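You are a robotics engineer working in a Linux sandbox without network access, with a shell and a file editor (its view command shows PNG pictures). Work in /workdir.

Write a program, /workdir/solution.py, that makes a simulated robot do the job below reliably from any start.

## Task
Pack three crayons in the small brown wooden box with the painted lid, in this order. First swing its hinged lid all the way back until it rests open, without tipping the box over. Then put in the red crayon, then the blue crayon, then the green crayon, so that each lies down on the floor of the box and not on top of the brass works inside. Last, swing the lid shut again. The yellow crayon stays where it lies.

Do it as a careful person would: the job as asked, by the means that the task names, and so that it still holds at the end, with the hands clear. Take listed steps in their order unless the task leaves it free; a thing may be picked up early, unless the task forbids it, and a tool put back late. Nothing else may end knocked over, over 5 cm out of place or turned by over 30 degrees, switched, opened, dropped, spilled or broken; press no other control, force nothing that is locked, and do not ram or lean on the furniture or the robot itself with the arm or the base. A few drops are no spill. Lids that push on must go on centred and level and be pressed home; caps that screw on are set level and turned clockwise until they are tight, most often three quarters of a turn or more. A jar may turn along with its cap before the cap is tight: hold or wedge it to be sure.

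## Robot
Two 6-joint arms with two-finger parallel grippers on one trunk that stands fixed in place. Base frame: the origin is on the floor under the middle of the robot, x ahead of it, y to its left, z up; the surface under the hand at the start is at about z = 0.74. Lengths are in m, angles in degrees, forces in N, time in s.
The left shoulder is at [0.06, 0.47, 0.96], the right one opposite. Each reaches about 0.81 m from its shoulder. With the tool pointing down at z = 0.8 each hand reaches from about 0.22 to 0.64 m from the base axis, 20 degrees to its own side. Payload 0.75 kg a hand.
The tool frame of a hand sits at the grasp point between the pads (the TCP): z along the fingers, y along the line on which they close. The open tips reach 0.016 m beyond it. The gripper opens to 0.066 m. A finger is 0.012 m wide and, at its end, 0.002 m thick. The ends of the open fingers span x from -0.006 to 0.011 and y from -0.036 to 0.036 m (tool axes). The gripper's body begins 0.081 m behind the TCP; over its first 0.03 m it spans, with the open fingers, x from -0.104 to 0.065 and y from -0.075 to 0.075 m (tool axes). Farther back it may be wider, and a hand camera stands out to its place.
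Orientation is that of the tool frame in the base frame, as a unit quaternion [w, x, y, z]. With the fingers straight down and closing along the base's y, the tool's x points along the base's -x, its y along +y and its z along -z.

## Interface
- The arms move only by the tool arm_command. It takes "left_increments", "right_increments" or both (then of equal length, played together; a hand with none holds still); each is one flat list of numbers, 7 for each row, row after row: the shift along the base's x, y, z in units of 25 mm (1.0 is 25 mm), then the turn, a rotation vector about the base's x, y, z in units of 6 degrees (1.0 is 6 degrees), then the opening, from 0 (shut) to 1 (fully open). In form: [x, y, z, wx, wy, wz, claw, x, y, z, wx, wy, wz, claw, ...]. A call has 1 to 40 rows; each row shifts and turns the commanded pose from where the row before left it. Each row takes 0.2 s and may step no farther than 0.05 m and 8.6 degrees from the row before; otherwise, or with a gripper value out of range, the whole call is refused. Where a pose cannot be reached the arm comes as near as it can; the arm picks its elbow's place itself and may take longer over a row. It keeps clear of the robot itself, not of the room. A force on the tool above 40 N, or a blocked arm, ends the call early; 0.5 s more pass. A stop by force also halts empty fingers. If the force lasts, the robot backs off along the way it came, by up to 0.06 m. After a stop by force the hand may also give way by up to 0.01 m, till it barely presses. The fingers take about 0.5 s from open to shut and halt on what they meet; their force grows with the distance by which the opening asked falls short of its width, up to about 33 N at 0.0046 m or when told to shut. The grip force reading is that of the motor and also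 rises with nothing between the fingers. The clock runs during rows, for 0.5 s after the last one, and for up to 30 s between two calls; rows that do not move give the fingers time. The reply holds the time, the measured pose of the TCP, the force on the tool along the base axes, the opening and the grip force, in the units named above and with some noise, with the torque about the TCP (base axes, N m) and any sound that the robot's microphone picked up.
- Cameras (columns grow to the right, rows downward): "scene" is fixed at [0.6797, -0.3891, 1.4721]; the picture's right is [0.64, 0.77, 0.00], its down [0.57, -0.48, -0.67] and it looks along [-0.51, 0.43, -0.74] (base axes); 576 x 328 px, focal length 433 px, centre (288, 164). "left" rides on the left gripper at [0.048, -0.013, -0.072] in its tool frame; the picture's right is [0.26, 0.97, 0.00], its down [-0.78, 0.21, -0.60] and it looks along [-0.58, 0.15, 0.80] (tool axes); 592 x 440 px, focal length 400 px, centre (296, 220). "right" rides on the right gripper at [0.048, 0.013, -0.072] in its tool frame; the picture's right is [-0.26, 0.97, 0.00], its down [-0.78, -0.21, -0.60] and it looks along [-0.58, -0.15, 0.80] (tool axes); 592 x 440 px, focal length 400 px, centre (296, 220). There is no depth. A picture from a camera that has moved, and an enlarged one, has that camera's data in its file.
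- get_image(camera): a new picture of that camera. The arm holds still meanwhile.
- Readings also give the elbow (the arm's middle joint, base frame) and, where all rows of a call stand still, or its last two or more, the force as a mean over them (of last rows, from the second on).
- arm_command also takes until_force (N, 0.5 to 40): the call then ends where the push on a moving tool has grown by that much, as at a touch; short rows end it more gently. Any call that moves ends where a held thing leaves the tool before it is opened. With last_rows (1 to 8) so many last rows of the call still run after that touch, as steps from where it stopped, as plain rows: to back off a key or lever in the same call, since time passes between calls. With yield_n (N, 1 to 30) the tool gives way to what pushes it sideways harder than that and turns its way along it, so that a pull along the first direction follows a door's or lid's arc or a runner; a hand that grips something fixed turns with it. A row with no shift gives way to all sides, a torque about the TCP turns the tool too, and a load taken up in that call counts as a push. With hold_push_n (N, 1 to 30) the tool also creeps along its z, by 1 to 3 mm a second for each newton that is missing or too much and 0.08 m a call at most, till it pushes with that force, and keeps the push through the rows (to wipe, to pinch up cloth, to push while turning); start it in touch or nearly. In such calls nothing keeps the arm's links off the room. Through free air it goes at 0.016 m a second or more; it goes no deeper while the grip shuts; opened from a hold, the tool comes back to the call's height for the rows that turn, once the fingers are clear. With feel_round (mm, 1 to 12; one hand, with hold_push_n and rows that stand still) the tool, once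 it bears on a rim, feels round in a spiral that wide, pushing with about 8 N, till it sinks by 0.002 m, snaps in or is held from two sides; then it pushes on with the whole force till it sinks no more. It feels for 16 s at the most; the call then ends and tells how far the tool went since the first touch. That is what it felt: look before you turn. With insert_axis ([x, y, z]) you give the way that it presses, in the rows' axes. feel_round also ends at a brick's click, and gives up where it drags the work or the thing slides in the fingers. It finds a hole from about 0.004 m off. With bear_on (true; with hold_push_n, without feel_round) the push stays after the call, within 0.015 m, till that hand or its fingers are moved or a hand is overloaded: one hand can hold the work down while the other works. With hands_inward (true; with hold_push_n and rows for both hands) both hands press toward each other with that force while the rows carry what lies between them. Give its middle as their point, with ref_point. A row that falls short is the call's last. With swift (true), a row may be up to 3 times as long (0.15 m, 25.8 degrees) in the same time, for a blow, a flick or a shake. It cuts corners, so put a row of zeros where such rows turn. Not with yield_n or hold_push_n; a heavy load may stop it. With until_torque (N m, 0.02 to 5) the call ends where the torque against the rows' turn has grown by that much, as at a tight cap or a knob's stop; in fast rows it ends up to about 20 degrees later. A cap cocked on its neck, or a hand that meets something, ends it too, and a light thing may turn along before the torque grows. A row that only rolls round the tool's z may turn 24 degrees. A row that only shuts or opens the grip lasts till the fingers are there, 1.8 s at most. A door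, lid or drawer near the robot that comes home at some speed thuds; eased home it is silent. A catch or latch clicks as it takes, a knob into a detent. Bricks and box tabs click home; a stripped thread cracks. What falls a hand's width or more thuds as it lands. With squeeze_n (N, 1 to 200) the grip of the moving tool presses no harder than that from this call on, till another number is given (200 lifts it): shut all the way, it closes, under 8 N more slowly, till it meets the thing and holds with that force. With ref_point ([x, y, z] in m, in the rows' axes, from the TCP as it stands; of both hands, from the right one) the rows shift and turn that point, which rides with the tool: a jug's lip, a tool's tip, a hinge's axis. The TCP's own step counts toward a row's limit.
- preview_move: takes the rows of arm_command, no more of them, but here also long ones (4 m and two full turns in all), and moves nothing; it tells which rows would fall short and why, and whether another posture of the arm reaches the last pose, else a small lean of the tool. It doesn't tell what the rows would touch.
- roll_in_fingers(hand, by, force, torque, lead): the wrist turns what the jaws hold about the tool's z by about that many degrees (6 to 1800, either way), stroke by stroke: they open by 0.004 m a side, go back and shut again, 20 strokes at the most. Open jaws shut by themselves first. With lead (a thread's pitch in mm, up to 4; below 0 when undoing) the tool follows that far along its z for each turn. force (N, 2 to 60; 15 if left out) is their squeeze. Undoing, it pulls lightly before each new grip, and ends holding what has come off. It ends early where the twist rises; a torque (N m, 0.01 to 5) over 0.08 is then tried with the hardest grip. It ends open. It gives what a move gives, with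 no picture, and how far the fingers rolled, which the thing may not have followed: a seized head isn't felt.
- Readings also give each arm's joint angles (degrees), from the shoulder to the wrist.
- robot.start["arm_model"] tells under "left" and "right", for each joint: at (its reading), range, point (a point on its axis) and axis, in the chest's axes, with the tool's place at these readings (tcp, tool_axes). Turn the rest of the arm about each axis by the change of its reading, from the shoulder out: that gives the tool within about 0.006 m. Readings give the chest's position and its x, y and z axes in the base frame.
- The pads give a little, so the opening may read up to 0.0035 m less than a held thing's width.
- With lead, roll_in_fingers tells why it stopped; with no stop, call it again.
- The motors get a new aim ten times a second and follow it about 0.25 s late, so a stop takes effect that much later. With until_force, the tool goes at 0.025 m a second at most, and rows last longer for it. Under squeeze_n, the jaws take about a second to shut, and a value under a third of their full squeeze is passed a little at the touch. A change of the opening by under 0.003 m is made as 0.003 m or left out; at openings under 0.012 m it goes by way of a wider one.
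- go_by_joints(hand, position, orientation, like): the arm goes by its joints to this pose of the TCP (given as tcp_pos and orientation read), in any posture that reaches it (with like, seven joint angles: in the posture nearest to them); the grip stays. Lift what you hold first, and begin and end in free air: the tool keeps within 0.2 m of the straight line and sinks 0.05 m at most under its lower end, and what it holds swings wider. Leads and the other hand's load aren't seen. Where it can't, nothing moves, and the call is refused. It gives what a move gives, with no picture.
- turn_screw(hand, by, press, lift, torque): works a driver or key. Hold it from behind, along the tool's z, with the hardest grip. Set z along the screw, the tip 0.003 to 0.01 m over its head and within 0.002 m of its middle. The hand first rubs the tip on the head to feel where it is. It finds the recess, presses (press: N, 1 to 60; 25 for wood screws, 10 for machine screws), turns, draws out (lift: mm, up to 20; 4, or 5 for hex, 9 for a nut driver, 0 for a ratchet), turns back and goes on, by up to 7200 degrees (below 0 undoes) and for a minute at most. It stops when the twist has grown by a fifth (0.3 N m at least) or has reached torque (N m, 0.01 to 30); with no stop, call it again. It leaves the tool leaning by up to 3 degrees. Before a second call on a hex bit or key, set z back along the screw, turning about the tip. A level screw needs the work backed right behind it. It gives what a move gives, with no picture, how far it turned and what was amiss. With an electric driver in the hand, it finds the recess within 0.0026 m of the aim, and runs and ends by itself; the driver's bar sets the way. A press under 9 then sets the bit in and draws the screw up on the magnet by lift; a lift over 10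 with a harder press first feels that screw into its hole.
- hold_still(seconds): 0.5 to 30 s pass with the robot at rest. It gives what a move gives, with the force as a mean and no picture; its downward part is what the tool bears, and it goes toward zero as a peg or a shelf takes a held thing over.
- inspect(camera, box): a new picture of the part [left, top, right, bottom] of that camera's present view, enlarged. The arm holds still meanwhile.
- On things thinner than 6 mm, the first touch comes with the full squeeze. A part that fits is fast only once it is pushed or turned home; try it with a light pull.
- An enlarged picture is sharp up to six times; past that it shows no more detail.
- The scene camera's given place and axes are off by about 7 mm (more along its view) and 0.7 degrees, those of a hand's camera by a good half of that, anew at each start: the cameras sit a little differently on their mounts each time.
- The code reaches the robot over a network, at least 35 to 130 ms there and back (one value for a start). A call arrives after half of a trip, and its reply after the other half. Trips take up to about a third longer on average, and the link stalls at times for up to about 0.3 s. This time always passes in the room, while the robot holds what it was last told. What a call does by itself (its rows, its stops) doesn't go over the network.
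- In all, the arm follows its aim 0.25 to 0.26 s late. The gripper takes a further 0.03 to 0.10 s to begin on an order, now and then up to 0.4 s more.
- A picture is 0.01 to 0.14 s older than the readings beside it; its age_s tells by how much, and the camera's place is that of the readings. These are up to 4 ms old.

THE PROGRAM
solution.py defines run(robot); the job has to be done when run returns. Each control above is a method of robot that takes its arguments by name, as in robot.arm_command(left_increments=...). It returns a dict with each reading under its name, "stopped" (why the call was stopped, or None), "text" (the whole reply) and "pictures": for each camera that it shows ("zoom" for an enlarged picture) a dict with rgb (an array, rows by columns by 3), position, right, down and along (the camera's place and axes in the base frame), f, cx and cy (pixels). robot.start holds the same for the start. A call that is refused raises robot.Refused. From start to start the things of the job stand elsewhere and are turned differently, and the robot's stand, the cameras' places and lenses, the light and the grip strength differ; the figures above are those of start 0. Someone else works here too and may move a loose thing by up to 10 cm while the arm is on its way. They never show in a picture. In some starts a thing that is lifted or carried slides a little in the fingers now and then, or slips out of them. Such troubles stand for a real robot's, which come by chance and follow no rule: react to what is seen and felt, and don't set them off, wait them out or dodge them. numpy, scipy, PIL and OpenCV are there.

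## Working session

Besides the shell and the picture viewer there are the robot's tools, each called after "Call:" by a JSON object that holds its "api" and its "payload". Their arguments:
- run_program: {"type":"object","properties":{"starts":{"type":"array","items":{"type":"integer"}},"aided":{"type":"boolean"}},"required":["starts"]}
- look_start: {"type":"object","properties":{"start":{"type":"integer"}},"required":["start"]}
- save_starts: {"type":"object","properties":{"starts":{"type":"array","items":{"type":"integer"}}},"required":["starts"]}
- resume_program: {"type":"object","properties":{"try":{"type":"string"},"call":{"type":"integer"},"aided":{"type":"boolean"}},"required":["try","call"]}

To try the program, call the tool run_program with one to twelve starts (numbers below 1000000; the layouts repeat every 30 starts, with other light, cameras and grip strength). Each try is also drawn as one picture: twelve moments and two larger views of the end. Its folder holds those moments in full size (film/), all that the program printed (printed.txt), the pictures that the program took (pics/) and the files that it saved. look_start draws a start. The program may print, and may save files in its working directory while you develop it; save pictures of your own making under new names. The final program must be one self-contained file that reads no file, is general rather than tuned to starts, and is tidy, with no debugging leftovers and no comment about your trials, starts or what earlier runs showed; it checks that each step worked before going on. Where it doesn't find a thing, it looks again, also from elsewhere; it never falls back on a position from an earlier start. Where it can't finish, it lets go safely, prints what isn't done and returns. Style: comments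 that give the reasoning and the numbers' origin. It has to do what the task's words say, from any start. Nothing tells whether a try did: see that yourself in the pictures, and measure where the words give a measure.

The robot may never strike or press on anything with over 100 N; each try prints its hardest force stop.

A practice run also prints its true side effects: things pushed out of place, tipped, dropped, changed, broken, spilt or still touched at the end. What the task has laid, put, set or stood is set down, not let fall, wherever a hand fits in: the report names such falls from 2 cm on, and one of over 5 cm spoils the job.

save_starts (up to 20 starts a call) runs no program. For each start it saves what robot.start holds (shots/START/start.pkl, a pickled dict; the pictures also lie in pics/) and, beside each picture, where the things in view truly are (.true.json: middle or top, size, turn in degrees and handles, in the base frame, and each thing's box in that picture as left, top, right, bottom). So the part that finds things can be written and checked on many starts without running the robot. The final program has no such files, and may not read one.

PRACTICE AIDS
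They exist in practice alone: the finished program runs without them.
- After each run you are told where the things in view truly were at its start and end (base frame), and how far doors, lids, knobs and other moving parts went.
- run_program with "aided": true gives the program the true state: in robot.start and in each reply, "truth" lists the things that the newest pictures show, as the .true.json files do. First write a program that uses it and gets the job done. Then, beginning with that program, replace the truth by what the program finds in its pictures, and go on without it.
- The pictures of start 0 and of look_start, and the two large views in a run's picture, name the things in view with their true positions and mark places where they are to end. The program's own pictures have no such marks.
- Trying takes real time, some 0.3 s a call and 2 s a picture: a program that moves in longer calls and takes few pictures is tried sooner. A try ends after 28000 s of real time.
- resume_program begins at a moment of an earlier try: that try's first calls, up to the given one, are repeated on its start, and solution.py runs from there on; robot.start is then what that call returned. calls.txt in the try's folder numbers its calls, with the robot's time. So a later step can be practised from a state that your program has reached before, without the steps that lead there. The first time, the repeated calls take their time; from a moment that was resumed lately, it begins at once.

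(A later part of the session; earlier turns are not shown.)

```bash
cd /workdir; cat src/p7_job.py
```

```text
# ---------------------------------------------------------------------------
# Looking and getting about
# ---------------------------------------------------------------------------

COLOURS = ("red", "blue", "green", "yellow")
# On the box's floor a crayon's axis is 25 mm over the table; wedged on the comb's edge it is 37 mm.
FLOOR_LIMIT = 31 * MM
PARKED = {hand: shift([0.30, side * 0.42, 1.09]) @ DOWN for hand, side in zip(HANDS, (1, -1))}


def nearer_first(point):
    return sorted(HANDS, key=lambda hand: length(point - SHOULDER[hand]))


def raised(hand, tool, by):
    """A pose so much higher, drawn in towards the shoulder if that is out of reach."""
    higher = shift(by * EZ) @ tool
    arm = carry(higher, -WRIST_TO_TCP * EZ) - SHOULDER[hand]
    q = joints(hand, shift(-unit(arm) * max(length(arm) - LONGEST_REACH + 0.012, 0)) @ higher)
    # The rolls stay as they are, since they may be near the ends of their ranges.
    q[[3, 5]] = joints(hand, tool)[[3, 5]]
    return forward(hand, q)


class Workplace:
    """The robot with all it knows of the table."""

    def __init__(self, robot):
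        self.robot, self.belief = robot, Belief()
        self.arms = {hand: Arm(robot, hand, self.belief) for hand in HANDS}
        self.out = set(HANDS)     # the hands that are not parked
        self.first_postures = self.postures()
        self.gains, self.lenses = {}, {}
        self.overviews = []       # the hands' first views of the table
        self.surveys = []         # calibrated views of the box and what stands around it
        self.machine = None
        self.calibrated = set()   # the hands whose errors have been measured on the box
        self.surveyor = None      # the hand that measured the box last
        self.witness = None       # the hand that measured a crayon last
        self.lid_range = []       # angles that the lid may have, from a touch till the next look
        self.loose = {}           # colour: pose of a crayon on the table
        self.packed = {}          # colour: pose of a crayon in the box frame
        self.spots = []           # poses where crayons have lain
        self.expected = None      # the hand that last took a crayon to the box, and to which slot
        self.held = None          # the crayon in the working hand's tool frame

    def room(self, without=None):
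        box = self.belief.box()
        crayons = {**self.loose, **{colour: box @ pose for colour, pose in self.packed.items()}}
        crayons.pop(without, None)
        return Room(box, self.lid_range or [self.belief.lid()], self.machine, crayons.values(), self.spots)

    def postures(self):
        return {hand: (arm.q, arm.width) for hand, arm in self.arms.items()}

    def develop(self, picture, camera, postures=None):
        """A picture as a colour-balanced view in which the robot's own parts are masked."""
        postures = postures or self.postures()
        q, width = postures.get(camera, (None, 0))
        view = View(picture, camera, q)
        self.gains[camera] = green_gain(view.rgb) or self.gains.get(camera, 1.0)
        view.rgb[..., 1] *= self.gains[camera]
        if width > FULL_OPENING - 0.6 * MM:
            self.belief.see_fingers(view)
        view.pose = self.belief.camera(view)
        if camera in HANDS:
            mask_fingers(view, self.belief.mount(camera), width)
        else:
            mask_robot(view, postures, self.machine)
        return view

    def place_cameras(self, views):
        for view in views:
            view.pose = self.belief.camera(view)

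    def picture(self, camera):
        return self.develop(self.robot.get_image(camera=camera)["pictures"][camera], camera)

    def close_up(self, middle, radius):
        """The scene camera's enlarged view of this ball of space."""
        lens = self.lenses["scene"]
        half = min(radius * lens.f / length(middle - origin(lens.pose)), lens.size[1] / 2)
        centre = np.clip(lens.project(middle), half, lens.size - half)
        reply = self.robot.inspect(camera="scene", box=np.rint([*centre - half, *centre + half]).astype(int).tolist())
        return self.develop(reply["pictures"]["zoom"], "scene")

    def park(self, hands=HANDS):
        for hand in hands:
            if hand in self.out:
                self.route(hand, PARKED[hand])
                self.out.discard(hand)

    def route(self, hand, tool):
        arm, offsets = self.arms[hand], self.belief.get((hand, "joints"))
        risk, path = plan_route(self.room(), hand, arm.q + offsets, self.belief.readings(hand, tool) + offsets,
                                max(arm.opening, arm.width), self.held)
        if risk > 1: note('route risk', hand, risk) #DEV
        if risk > TOO_COSTLY:
            raise Setback(f"the {hand} hand has no safe way")
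        if not arm.aim_known:
            arm.synchronise()
        arm.follow(path - offsets, BRISK)

    def travel(self, hand, tool, opening=None):
        """Bring a hand to a pose, with the other one out of the way and the fingers narrow meanwhile."""
        arm = self.arms[hand]
        self.park([other for other in HANDS if other != hand])
        self.out.add(hand)
        if opening is not None and opening < arm.opening:
            arm.grip(opening)
        self.route(hand, tool)
        if opening is not None and opening > arm.opening:
            arm.grip(opening)

    def look_at(self, hand, points, distance, seen=None, unlike=()):
        cost, tool = plan_view(self.room(), hand, self.lenses[hand], points, self.arms[hand].q, distance,
                               seen, [origin(view.pose) for view in unlike])
        if cost > 3: note('view cost', hand, cost) #DEV
        if cost > 9:
            raise Setback(f"the {hand} hand cannot get a view")
        self.travel(hand, tool, FULL_OPENING)
        return self.picture(hand)

    def views_of_table(self):
        """Ever more pictures of the table: from the scene camera, then from over each part of it."""
        self.park()
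        yield self.picture("scene")
        patch = lattice(block((-90, 90), (-90, 90), (0, 0)), (3, 3, 1))
        around_box = carry(self.belief.box(), np.array([(0, 13, 0), (14, 0, 0), (0, -12, 0), (-14, 0, 0)]) / 100)
        for spot in [(0.3, y, TABLE_Z) for y in (0.28, 0.1, -0.08, -0.26)] + list(around_box):
            with contextlib.suppress(Setback):
                yield self.look_at(nearer_first(spot)[0], patch + spot, 0.33)

    def get_ready(self):
        """Park both hands, and find machine, box and crayons in the pictures from before and after."""
        views = [self.develop(self.robot.start["pictures"][camera], camera, self.first_postures)
                 for camera in (*HANDS, "scene")]
        for view in views:
            self.lenses[view.camera] = lens = copy.copy(view)
            lens.pose = view.pose if view.camera == "scene" else self.belief.mount(view.camera)
        self.belief.reset("box", find_box(views, 0.0)[0], BOX_GUESS)
        for hand, arm in self.arms.items():
            arm.synchronise()
            arm.move(raised(hand, arm.tool(), (origin(PARKED[hand]) - origin(arm.tool()))[2]), BRISK)
        self.park()
        views.append(self.picture("scene"))
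        self.machine = find_machine(views + [self.picture(hand) for hand in HANDS])
        self.overviews, self.surveys = views[:2], [copy.deepcopy(views[-1])]
        note('machine', machine=self) #DEV
        for view in views[2:]:
            mask_robot(view, {}, self.machine)
        self.locate_box(views)
        for colour in COLOURS:
            self.notice(views, colour)
        return True

    def notice(self, views, colour, least=0.45):
        """Note where a crayon lies on the table, if these views show it; gives its score, or else 0."""
        self.place_cameras(views)
        place, score = max((find_crayon_on_table(view, colour) for view in views), key=lambda found: found[1])
        note('notice', colour, score, place) #DEV
        if score > least:
            self.loose[colour] = crayon_pose(place)
            self.spots.append(self.loose[colour])
        return score * (score > least)

    # -- the box ------------------------------------------------------------

    def box_points(self):
        lid = carry(lid_pose(self.belief.lid()), corners(LID))
        return carry(self.belief.box(), np.vstack([lattice(BODY, (3, 2, 2)), lid]))

    def expect_lid(self, start, end):
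        """Note that the lid may now be at any angle between these, and most likely is at the second."""
        self.lid_range = list(np.linspace(start, end, 2 + int(abs(end - start) / (14 * DEG))))
        self.belief.reset("lid", end, [5 * DEG])

    def locate_box(self, views):
        """Search these views, and then new ones, for the box."""
        def fit(searched):
            place, score, angle = max(((*find_box(searched, angle), angle) for angle in
                                       self.lid_range[::4] or [self.belief.lid()]), key=lambda found: found[1])
            trial = self.belief.copy()
            trial.reset("box", place, BOX_GUESS)
            if self.lid_range:
                trial.reset("lid", angle, [8 * DEG])
            # A hand's chance glimpse of the box may fit falsely, so nothing is learnt from it.
            shares = [(trial if view.camera == "scene" else trial.copy()).see_box(view) for view in reversed(views)]
            note('locate box', score, shares, place) #DEV
            return sum(shares) * (score > 0.3 and max(shares) > 0.6), trial

        views = list(views)
        for view in itertools.chain([None] if views else [], self.views_of_table()):
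            views += [view] if view else []
            # Glare in one view can mislead a search of all, so the newest one also has its own say.
            merit, best = max(map(fit, [views, views[-1:]][:len(views)]), key=first)
            if merit:
                return self.belief.adopt(best)
        raise Setback("the box is nowhere to be seen")

    def track_box(self, views, nudge=1.0, search=True):
        """Follow the box in new views: it may have been nudged by some mm or, with search, been moved
        far by someone. Tells whether all of them showed it."""
        def fit(angle, place=None):
            trial, merit = self.belief.copy(), 0.0
            trial.loosen("box", nudge * np.array([MM, MM, 0.6 * DEG]))
            trial.loosen("lid", [0.3 * nudge * DEG])
            if self.lid_range:
                trial.reset("lid", angle, [5 * DEG])
            if place is not None:
                trial.reset("box", place, BOX_GUESS)
            for view in views:
                if view.camera in HANDS:
                    trial.arm_moved(view.camera, view.q)
                share = trial.see_box(view)
                if not share or abs(trial.lid() - LID_OPEN / 2) > LID_OPEN / 2 + 4 * DEG:
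                    return 0.0, self.belief, place
                view.pose = trial.camera(view)
                merit += (share + 0.25 * metal_score(view, trial.box(), trial.lid())) / len(views)
            return merit, trial, place

        angles = self.lid_range or [self.belief.lid()]
        merit, best, place = max(map(fit, angles), key=first)
        for angle in {*angles[::4], angles[-1]} if search and merit < 0.85 else ():
            self.place_cameras(views)
            found, score = find_box(views, angle, self.belief.get("box"))
            far = fit(angle, found) if score > 0.3 else [0]
            note('  far', score, far[0], merit) #DEV
            if far[0] > max(merit + 0.12, 0.65):
                merit, best, place = far
        if merit > 0.4:
            for angle in best.lid() + np.array([-6, 6]) * DEG if self.lid_range else ():
                merit, best, place = max((merit, best, place), fit(angle, place), key=first)
            self.belief.adopt(best)
            self.lid_range = []
        self.place_cameras(views)
        note('track', views[0].camera, len(views), merit, box=self) #DEV
        return merit > 0.4

    def survey_box(self, hand, nudge=1.0):
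        """Measure box and lid from two sides with the hand that is going to work on them."""
        views = []
        for count in range(1, 7):
            comb = self.share_shown(corners(COMB) + 4 * MM * EZ)
            views.append(self.look_at(hand, self.box_points(), 0.27, comb, views))
            if count > 1 and self.track_box(views[-2:], nudge):
                self.surveyor = hand
                self.calibrated.add(hand)
                if self.machine is not None and len(self.surveys) < 7:
                    self.surveys += views[-2:]
                    self.place_cameras(self.surveys)
                    self.machine = refine_machine(self.surveys, self.machine)
                    note('machine', machine=self) #DEV
                return
            if count in (2, 4):
                self.doubt([hand])
                self.locate_box([])
        raise Setback("the box cannot be made out")

    def doubt(self, cameras):
        """Drop the calibration of these cameras and the lid's angle, in case a false fit has spoilt them."""
        self.expect_lid(0, LID_OPEN)
        for camera in cameras:
            self.belief.forget((camera, "joints") if camera in HANDS else camera)
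        self.belief.loosen("box", np.multiply(BOX_GUESS, 0.5))
        self.calibrated -= set(cameras)
        self.surveyor = self.witness = None

    # -- crayons ------------------------------------------------------------

    def shown_in_box(self, view):
        to_box = inverse(self.belief.box())
        return lambda points: seen_inside_box(carry(to_box, origin(view.pose)), self.belief.lid(),
                                              carry(to_box, points))

    def share_shown(self, places):
        """For camera places, the share of these places in the box that they see, if it is open."""
        to_box, lid = inverse(self.belief.box()), self.belief.lid()
        return lambda eyes: seen_inside_box(carry(to_box, eyes)[:, None], lid, places).mean(1) if lid > 1 else 1

    def crayon(self):
        return crayon_pose(self.belief.get("crayon"))

    def measure_on_table(self, colour, hand=None):
        """Look closely where a crayon was last seen; tells whether it lies thereabouts."""
        hand = hand or nearer_first(origin(self.loose[colour]))[0]
        if hand not in self.calibrated:
            self.survey_box(hand, 0.3)
        around = carry(self.loose.pop(colour), lattice(block((-55, 55), (-30, 30), (0, 0)), (5, 3, 1)))
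        view, self.witness = self.look_at(hand, around, 0.19), hand
        score = self.notice([view], colour)
        if not score:
            return False
        self.belief.reset("crayon", crayon_place(self.loose.pop(colour)), [0.012, 0.012, 0.2 * MM, 6 * DEG, 0.2 * DEG])
        share = self.belief.see_crayon(view, colour)
        note('on table', colour, share, crayon=self) #DEV
        if not share or score + share < 1.3:   # each is near 1 for a crayon, and near 0.5 for a printed leaf
< truncated lines 300-438 >
...M, touching=True)
        arm.grip(TAB_OPENING)
        arm.move(backed_off(arm.tool(), STAND_OFF))

    def push_lid(self, hand, tools, start, end):
        """Push the lid round with shut fingers; at either stop ease it home with 4 mm to spare."""
        arm = self.arms[hand]
        self.approach_box(hand, backed_off(tools(start, PUSH_GAP), STAND_OFF), 0)
        box = self.belief.box()
        path = box @ tools(np.linspace(start, end, 12))
        self.expect_lid(start, end)
        arm.move(box @ tools(start, PUSH_GAP))
        arm.move(path[:-1], 6 * MM, touching=True)
        arm.move(box @ tools(end, -4 * MM), 2 * MM, touching=True)
        note('pushed', miss=(arm, box @ tools(end, -4 * MM))) #DEV
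        arm.move(backed_off(box @ tools(end, PUSH_GAP), [0, STAND_OFF]))

    # -- the crayons --------------------------------------------------------

    def free_slots(self):
        return [slot for slot, (middle, _) in SLOTS.items()
                if all(length(origin(pose) - middle) > 0.03 for pose in self.packed.values())]

    def is_packed(self, colour):
        """Whether the crayon just measured lies flat on the box's floor."""
        pose = inverse(self.belief.box()) @ self.crayon()
        if (np.abs(origin(pose)) < [*HOLLOW[1, :2], FLOOR_LIMIT]).all() and abs(crayon_place(pose)[4]) < 12 * DEG:
            self.packed[colour] = pose
        return colour in self.packed

    def slot_beside(self):
        """The free slot along which the crayon just measured lies, if any, and how far it is off the wall."""
        ends = carry(inverse(self.belief.box()) @ self.crayon(), along_crayon([-30, 30]))
        for slot in self.free_slots():
            middle, inward = SLOTS[slot]
            offsets = (ends - middle) @ inward
            if slot != "rear" and -4 * MM < offsets.min() and offsets.max() < 0.028 and 0.02 < ends[:, 2].mean() < 0.056:
                return slot, offsets.mean()
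        return None, None

    def pack(self, colour):
        """Look where a crayon is, and tell whether it is packed; if not, bring it a step nearer."""
        if self.held is not None:
            # After a setback with the crayon still in hand: two more tries, then a fresh grasp.
            if self.expected and self.entries < 3:
                self.put_in(*self.expected)
            else:
                self.lay_down(self.taken_from)
        self.make_sure_of_lid()
        if self.belief.lid() < LID_OPEN - 8 * DEG:
            self.swing_lid(LID_OPEN)
            return False
        if self.expected is None or not self.measure_in_box(colour, *self.expected):
            self.locate_crayon(colour)
        self.expected = None
        if self.is_packed(colour):
            return True
        slot, offset = self.slot_beside()
        if slot in ENDS and offset < self.flush:
            self.press_home(slot)
        elif slot:
            self.sweep_to_wall(slot, offset)
        else:
            self.fetch(colour)
        return False

    def fetch(self, colour):
        """Bring the crayon just measured into the easiest free slot, or first to a handier place."""
        room, crayon, slots = self.room(without=colour), self.crayon(), self.free_slots()
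        # One crayon has to go to an end. That is done first, while nothing lies in the way, but
        # not with one that has tumbled: a quarter turn makes it half a millimetre too wide.
        if set(ENDS) <= set(slots) and colour not in self.tumbled:
            slots = ENDS
        # Otherwise an end is worth its press only when the long strips are taken or hard to get at.
        extra = {slot: 1 + min(plan_finger(room, hand, slot)[0] for hand in HANDS) if slot in ENDS else 0
                 for slot in slots}

        def best(lying):
            options = [(*plan_packing(room, hand, slot, lying), hand, slot) for hand in HANDS for slot in slots]
            return min(((cost + extra[rest[-1]] - min(extra.values()), *rest) for cost, *rest in options), key=first)

        cost, hold, roll, hand, slot = best(crayon)
        note('direct', colour, cost, hand, slot, hold / [1, DEG, MM], roll / DEG) #DEV
        if cost > 1.3:
            easier, hold_then, _, taker, _ = best(None)
            if easier + 0.7 < cost and self.relay(colour, room, crayon, taker, hold_then, cost - easier):
                return
        if cost > TOO_COSTLY:
            raise Setback(f"no hand can bring the {colour} crayon into the box")
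        if hand != self.surveyor:
            self.survey_box(hand, 0.3)
        self.take(colour, hand, hold, roll)
        self.put_in(hand, slot)

    def relay(self, colour, room, crayon, taker, hold, worth):
        """Lay a crayon where it can be taken with a better hold, if that costs less than it is worth."""
        self.park()
        views = self.overviews + [self.picture("scene")]
        cost, hold, roll, spot, giver = min(
            ((*plan_relay(room, hand, crayon, taker, hold, views), hand) for hand in HANDS), key=first)
        note('relay', cost, giver, taker, hold / [1, DEG, MM], roll / DEG, crayon_place(spot)) #DEV
        if cost > min(worth, TOO_COSTLY):
            return False
        self.take(colour, giver, hold, roll)
        self.lay_down(spot)
        return True

    def take(self, colour, hand, hold, roll):
        arm, held = self.arms[hand], held_crayon(hold)
        planned = self.crayon()
        in_box = origin(planned)[2] > TABLE_Z + 0.015
        if hand != self.witness:
            found = (self.measure_in_box if in_box else self.measure_on_table)(colour, hand)
            if not found or displacement(CRAYON, planned, self.crayon()) > 0.025:
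                raise Setback(f"the {colour} crayon is not where it was")
        self.travel(hand, backed_off(gripping(self.crayon(), held, roll), STAND_OFF), CRAYON_OPENING)
        view = self.picture(hand)
        self.belief.loosen("crayon", [2.5 * MM, 2.5 * MM, 0, 2 * DEG, 0])
        share = self.belief.see_crayon(view, colour, seen=self.shown_in_box(view) if in_box else None)
        note('hover', share, crayon=self) #DEV
        if not share:
            raise Setback(f"the {colour} crayon is not where it was")
        grasp = gripping(self.crayon(), held, roll)
        arm.move(backed_off(grasp, [0.026, 0.014]))
        arm.settle(backed_off(grasp, 0.014), 1.5 * MM)
        # Aiming 2 mm too low lets the table itself set the depth of the grasp.
        arm.move(shift(-2 * MM * EZ) @ grasp, CREEPING, touching=True)
        note('down', miss=(arm, grasp)) #DEV
        arm.grip(0, squeeze_n=30)
        note('grip', arm.width, miss=(arm, grasp)) #DEV
        if not 7 * MM < arm.width < 12.5 * MM:
            raise Setback(f"the fingers missed the {colour} crayon")
        self.loose.pop(colour, None)
        self.carried, self.taken_from, self.entries = colour, self.crayon() @ turn(EX, roll), 0
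        self.held = self.first_held = shift(carry(inverse(arm.tool()), origin(grasp)) * [1, 0, 1]) @ held
        arm.move(backed_off(grasp, STAND_OFF))

    def check_hold(self, hand):
        """Measure the crayon between the fingers anew, since it may have slid on the way."""
        arm, view = self.arms[hand], self.picture(hand)
        if arm.width < CRAYON_RADIUS:
            raise Setback(f"the {self.carried} crayon slipped out of the fingers")
        before = self.held #DEV
        self.held = find_crayon_in_hand(view, self.belief.mount(hand), self.carried, self.held)
        note('hold', (crayon_place(inverse(before) @ self.held) / [MM, MM, MM, DEG, DEG]).round(1), held=(self, arm)) #DEV
        view.hide(carry(inverse(self.belief.mount(hand)) @ self.held, corners(CRAYON)), 3)
        return view

    def let_go(self, arm, opening):
        arm.grip(opening)
        self.held = None

    def lay_down(self, pose):
        """Set the held crayon down in this pose. If it has swivelled, the table swivels it back."""
        hand, = self.out
        arm, tool, self.expected = self.arms[hand], gripping(pose, self.first_held, 0), None
        self.travel(hand, backed_off(tool, STAND_OFF))
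        arm.move(backed_off(tool, 0.012))
        arm.move(shift(-2 * MM * EZ) @ tool, CREEPING, touching=True)
        note('laid', miss=(arm, tool)) #DEV
        self.let_go(arm, CRAYON_OPENING)
        self.loose[self.carried] = pose
        arm.move(backed_off(tool, STAND_OFF))

    def put_in(self, hand, slot):
        """Slide the held crayon into a slot till its point stands on the floor, and let go."""
        arm = self.arms[hand]

        def tools():
            return gripping(way_in(slot, entry), self.held, entry[2])

        def look():
            self.track_box([self.check_hold(hand)], 0.3, search=False)
            if entry_cost(self.room(), hand, slot, self.held, entry[None])[0] > 2 * cost + 2:
                raise Setback(f"the {self.carried} crayon has slid in the fingers")

        self.expected, self.flush = (hand, slot), FLUSH
        self.entries += 1
        cost, entry = plan_entry(self.room(), hand, slot, self.held)
        note('entry', cost, entry / [1, DEG, DEG, MM]) #DEV
        if cost > TOO_COSTLY / self.entries:
            raise Setback(f"the {self.carried} crayon cannot go in as it is held")
        self.approach_box(hand, tools()[0])
        look()
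        arm.move(self.belief.box() @ tools()[:2])
        look()
        arm.settle(self.belief.box() @ tools()[1])
        # Where the point stalls on the works, or a finger on the rear rim, try again a little aside.
        for aside in (0, -2.5 * MM, (2.5 if slot == "rear" else -5) * MM):
            path = self.belief.box() @ shift(aside * SLOTS[slot][1]) @ tools()
            arm.move(path[2 - bool(aside):], 2 * MM, touching=True)
            note('  in', aside, miss=(arm, path[-1])) #DEV
            if origin(arm.tool())[2] < origin(path[-1])[2] + 7 * MM:
                break
        note('inserted', miss=(arm, path[-1]), held=(self, arm), peek=self) #DEV
        self.let_go(arm, RELEASE_OPENING)
        arm.move(backed_off(arm.tool(), STAND_OFF))

    def bring_finger(self, slot, way, span):
        """Bring a fingertip to the second point of a way. Gives the arm, that tip, a function
        for the tool at points of the way, and one that tells at which point the tip is."""
        cost, opening, tip, tools, hand = min(
            ((*plan_finger(self.room(), hand, slot, way, span), hand) for hand in HANDS),
            key=lambda option: option[0] + 0.5 * (option[-1] != self.surveyor))
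        if cost > TOO_COSTLY:
            raise Setback("no finger can get at the crayon in the box")
        arm, self.expected = self.arms[hand], (hand, slot)
        if hand != self.surveyor:
            self.survey_box(hand, 0.3)
        self.approach_box(hand, tools(way[0]), opening)
        box, (middle, inward) = self.belief.box(), SLOTS[slot]
        arm.move(box @ tools(way[1] + [0, 2 * MM]))
        arm.settle(box @ tools(way[1]), 0.8 * MM)

        def reached():
            spot = carry(inverse(box) @ arm.tool(), tip)
            note('  tip', spot / MM) #DEV
            return np.array([(spot - middle) @ inward, spot[2]])

        return arm, tip, lambda points: box @ tools(points), reached

    def sweep_to_wall(self, slot, offset):
        """Nudge a crayon that lies askew or has rolled onto an edge flat against the slot's wall.
        The fingertip passes 3 mm over the comb and rises at the last, which rolls the crayon back."""
        start = max(offset + 13 * MM, 15 * MM)
        middle, end = (-5 * MM, 3 * MM) if slot in ENDS else (origin(inverse(self.belief.box()) @ self.crayon())[0], 0)
        way = np.array([(start, 0.095), (start, 0.06), (start, 0.037), (0.012, 0.036), (end, 0.042), (0.012, 0.044)])
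        arm, _, tools, _ = self.bring_finger(slot, way, middle + np.array([-8, 4]) * MM)
        arm.move(tools(way[2:4]), 2 * MM, touching=True)
        _() #DEV
        arm.move(tools(way[4]), 0.7 * MM, touching=True)
        _() #DEV
        self.flush = 3 * FLUSH
        arm.move(tools(way[[5, 0]]), CREEPING)

    def press_home(self, slot):
        """Press the crayon that hangs at an end down to the floor. Under the 20 N of an ordinary
        push fit it eases through the pinch by a millimetre or two in each 8 s. A finger on its
        inner half would roll it over, so the finger is set with care and leans towards the wall."""
        arm, tip, tools, reached = self.bring_finger(slot, PRESS_WAY, PRESS_SPAN)
        way = PRESS_WAY.copy()
        arm.move(tools(way[2]), 2 * MM, touching=True)
        for _ in range(3):
            miss = reached()[0] - PRESS_WAY[2, 0]
            if abs(miss) < 1.2 * MM:
                break
            way[:, 0] -= 0.8 * miss
            arm.move(tools(way[1:3]), 2 * MM, touching=True)
        start, (inset, top) = arm.tool(), reached()
        height, inward = top, self.belief.box()[:3, :3] @ SLOTS[slot][1]
        for forces in [np.linspace(0, PRESS_FORCE, 15)] + [[PRESS_FORCE] * 25] * 40:
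            lean = np.clip(0.1 + 0.07 * (inset - PRESS_WAY[2, 0]) / MM, -0.05, 0.2)
            arm.bear_down(shift((height - top) * EZ) @ start, tip, np.outer(forces, -EZ - lean * inward))
            before, (inset, height) = height, reached()
            note('press', 20) #DEV
            if inset > 2.5 * MM or forces[0] and before - height < 0.25 * MM:
                break
        self.flush = -np.inf   # if it still hangs, it has to be set straight first
        arm.move(tools(PRESS_WAY[0]))

    # -- all of it ----------------------------------------------------------

    def persist(self, attempt, *arguments):
        """Repeat an attempt until it reports that its step is done."""
        setbacks = 0
        for _ in range(18):
            try:
                if attempt(*arguments):
                    return True
            except (Setback, self.robot.Refused, np.linalg.LinAlgError) as why:
                print("Setback:", why)
                self.back_out()
                setbacks += 1
                if setbacks >= 3 and self.held is None:
                    self.doubt([*HANDS, "scene"])
                    setbacks = 0
        return False

    def withdraw(self):
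        if self.held is not None:
            self.lay_down(self.taken_from)
        self.park()
        return True

    def do(self):
        """Do the steps in their order; gives those that are left undone."""
        steps = [("find the box", self.get_ready), ("open the lid", self.swing_lid, LID_OPEN),
                 *((f"pack the {colour} crayon", self.pack, colour) for colour in COLOURS[:3]),
                 ("shut the lid", self.swing_lid, 0.0)]
        while steps and self.persist(*steps[0][1:]):
            print("Done:", steps.pop(0)[0])
        self.persist(self.withdraw)
        return [step[0] for step in steps]


def run(robot):
    undone = Job(robot).do()
    if undone:
        print("Not done:", ", ".join(undone))
```

```bash
cd /workdir; sed -n 298,440p src/p7_job.py
```

```text
        note('on table', colour, share, crayon=self) #DEV
        if not share or score + share < 1.3:   # each is near 1 for a crayon, and near 0.5 for a printed leaf
            return False
        self.loose[colour] = self.crayon()
        for other in set(COLOURS) - {colour, *self.packed}:
            self.notice([view], other, 0.85)
        return True

    def measure_in_box(self, colour, hand, slot=None):
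        """Look into the box, or one slot, from several sides; tells whether the crayon is in or on it."""
        places = lattice(block((-66, 66), (-41, 41), (27, 27)), (5, 4, 1))
        if slot:
            middle, inward = SLOTS[slot]
            places = middle + lattice(block((-40, 40), (-3, 3), (3, 3)), (5, 2, 1)) @ [np.cross(inward, EZ), inward, EZ]
        points = np.vstack([places, lattice(BODY, (2, 2, 2))[1::2]])
        views, from_box = [], []
        for _ in range(4):
            views.append(self.look_at(hand, carry(self.belief.box(), points), 0.24, self.share_shown(places), views))
            if not self.track_box(views[-1:], 0.2 if from_box else 3.0):
                self.survey_box(hand, 3.0)
                continue
            self.surveyor = self.witness = hand
            from_box.append(copy.copy(views[-1]))
            from_box[-1].pose = inverse(self.belief.box()) @ views[-1].pose
            if len(from_box) > 1:
                place, score = find_crayon_in_box(from_box, colour, self.belief.lid())
                self.belief.reset("crayon", crayon_place(self.belief.box() @ crayon_pose(place)),
                                  [MM, MM, 2 * MM, DEG, 2 * DEG])
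                note('in box', colour, score, crayon=self) #DEV
                # It should hang high only at an end; elsewhere that takes a third view to believe.
                high = place[2] > FLOOR_LIMIT + 3 * MM and (slot in ENDS or len(from_box) > 2)
                if score < 0.42 or high or place[2] < FLOOR_LIMIT - 2.5 * MM and abs(place[4]) < 9 * DEG:
                    break
        if len(from_box) < 2:
            raise Setback("the inside of the box cannot be made out")
        return score > 0.42

    def locate_crayon(self, colour):
        """Find a crayon on the table or in the box and measure its pose."""
        if colour in self.loose and self.measure_on_table(colour):
            return
        for number, view in enumerate(self.views_of_table()):
            if self.notice([view], colour, 0.3) and self.measure_on_table(colour):
                return
            if number == 4 and self.measure_in_box(colour, nearer_first(origin(self.belief.box()))[0]):
                return
        raise Setback(f"the {colour} crayon is nowhere to be seen")


# ---------------------------------------------------------------------------
# The job
# ---------------------------------------------------------------------------

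LID_AJAR = 55 * DEG     # from here on the fingers can get under the lid to push it
PRESS_FORCE = 20        # N, as for an ordinary push fit
FLUSH = 1.7 * MM        # a crayon that seems farther than this from the wall has rolled onto an edge


class Job(Workplace):
    def __init__(self, robot):
        super().__init__(robot)
        self.carried = None       # the colour of the crayon taken last,
        self.taken_from = None    # where it lay, rolled as the fingers rolled it,
        self.first_held = None    # how it sat in the fingers then,
        self.entries = 0          # and how often it has been brought to the box since
        self.tumbled = set()      # the colours of crayons that have slipped out of the fingers
        self.flush = FLUSH        # how near to the wall a crayon must seem to be pressed home

    def back_out(self):
        """After a setback, take the working hand straight back from whatever it touches."""
        for hand in self.out:
            arm = self.arms[hand]
            if self.held is not None and arm.width < CRAYON_RADIUS:
                self.held = None
                self.tumbled.add(self.carried)
            with contextlib.suppress(Setback):
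                if self.held is None and arm.opening < arm.width - 4 * MM:
                    arm.grip(min(arm.width + 0.012, FULL_OPENING))
                if origin(arm.tool())[2] < TABLE_Z + 0.21:
                    arm.move(raised(hand, backed_off(arm.tool(), STAND_OFF), 0))

    # -- the lid ------------------------------------------------------------

    def plan_lid(self, goal):
        """The next part of the lid's way: cost, hand, tool poses, whether by the tab, and the end angle."""
        angle, room = self.belief.lid(), self.room()
        pinch = goal > angle and angle < LID_AJAR - 15 * DEG
        planner, options = plan_pinch if pinch else plan_push, []
        for extra, end in enumerate([LID_AJAR] if pinch else [goal, (angle + goal) / 2]):
            for hand in sorted(nearer_first(origin(room.box)), key=lambda hand: hand != self.surveyor):
                cost, tools = planner(room, hand, angle, end)
                options.append((cost + 0.5 * extra + 0.3 * (hand != self.surveyor), hand, tools, pinch, end))
                if cost < 0.5:
                    return options[-1]
        return min(options, key=first)

    def make_sure_of_lid(self):
        if self.lid_range:
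            self.survey_box(self.surveyor or nearer_first(origin(self.belief.box()))[0], 5.0)

    def swing_lid(self, goal):
        """Tell whether the lid is at the goal; if not, take it a part of the way."""
        self.make_sure_of_lid()
        if self.belief.lid() > LID_OPEN - 2 * DEG if goal else self.belief.lid() < 1.2 * DEG:
            return True
        cost, hand, tools, pinch, end = self.plan_lid(goal)
        note('plan lid', pinch, hand, cost, self.belief.lid() / DEG, end / DEG) #DEV
        if hand != self.surveyor:
            self.survey_box(hand)
        elif cost > TOO_COSTLY:
            raise Setback("no hand can get at the lid")
        else:
            (self.pinch_lid if pinch else self.push_lid)(hand, tools, self.belief.lid(), end)
        return False

    def approach_box(self, hand, tool, opening=None):
        """Go to a pose given in the box frame, making sure on the way that the box is still there."""
        box = self.belief.box()
        clear = max(TABLE_Z + 0.24 - origin(box @ tool)[2], 0.03)
        for goal in (raised(hand, box @ tool, clear), box @ tool):
            self.travel(hand, goal, opening)
            self.track_box([self.close_up(carry(box, 0.08 * EZ), 0.17)], 0.3)
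            if displacement(BODY, box, self.belief.box()) > 0.012:
                self.surveyor = None
                raise Setback("the box has been moved")

    def pinch_lid(self, hand, tools, start, end):
        """Pinch the tab from its sides, where it can swivel between the pads, and follow its arc."""
        arm = self.arms[hand]
        self.approach_box(hand, backed_off(tools(start), STAND_OFF), TAB_OPENING)
        self.track_box([self.picture(hand)], 0.3, search=False)
        path = self.belief.box() @ tools(np.linspace(start, end, 12))
        self.expect_lid(start, end)
        arm.move(backed_off(path[0], [0.026, 0.016]))
        arm.move(path[0], CREEPING)
        arm.settle(path[0])
        arm.grip(0, squeeze_n=12)
        note('tab width', arm.width, miss=(arm, path[0])) #DEV
        if not 0.03 < arm.width < 0.046:
            raise Setback("the fingers missed the tab")
        arm.move(path[1:], 5 * MM, touching=True)
        arm.grip(TAB_OPENING)
        arm.move(backed_off(arm.tool(), STAND_OFF))
```

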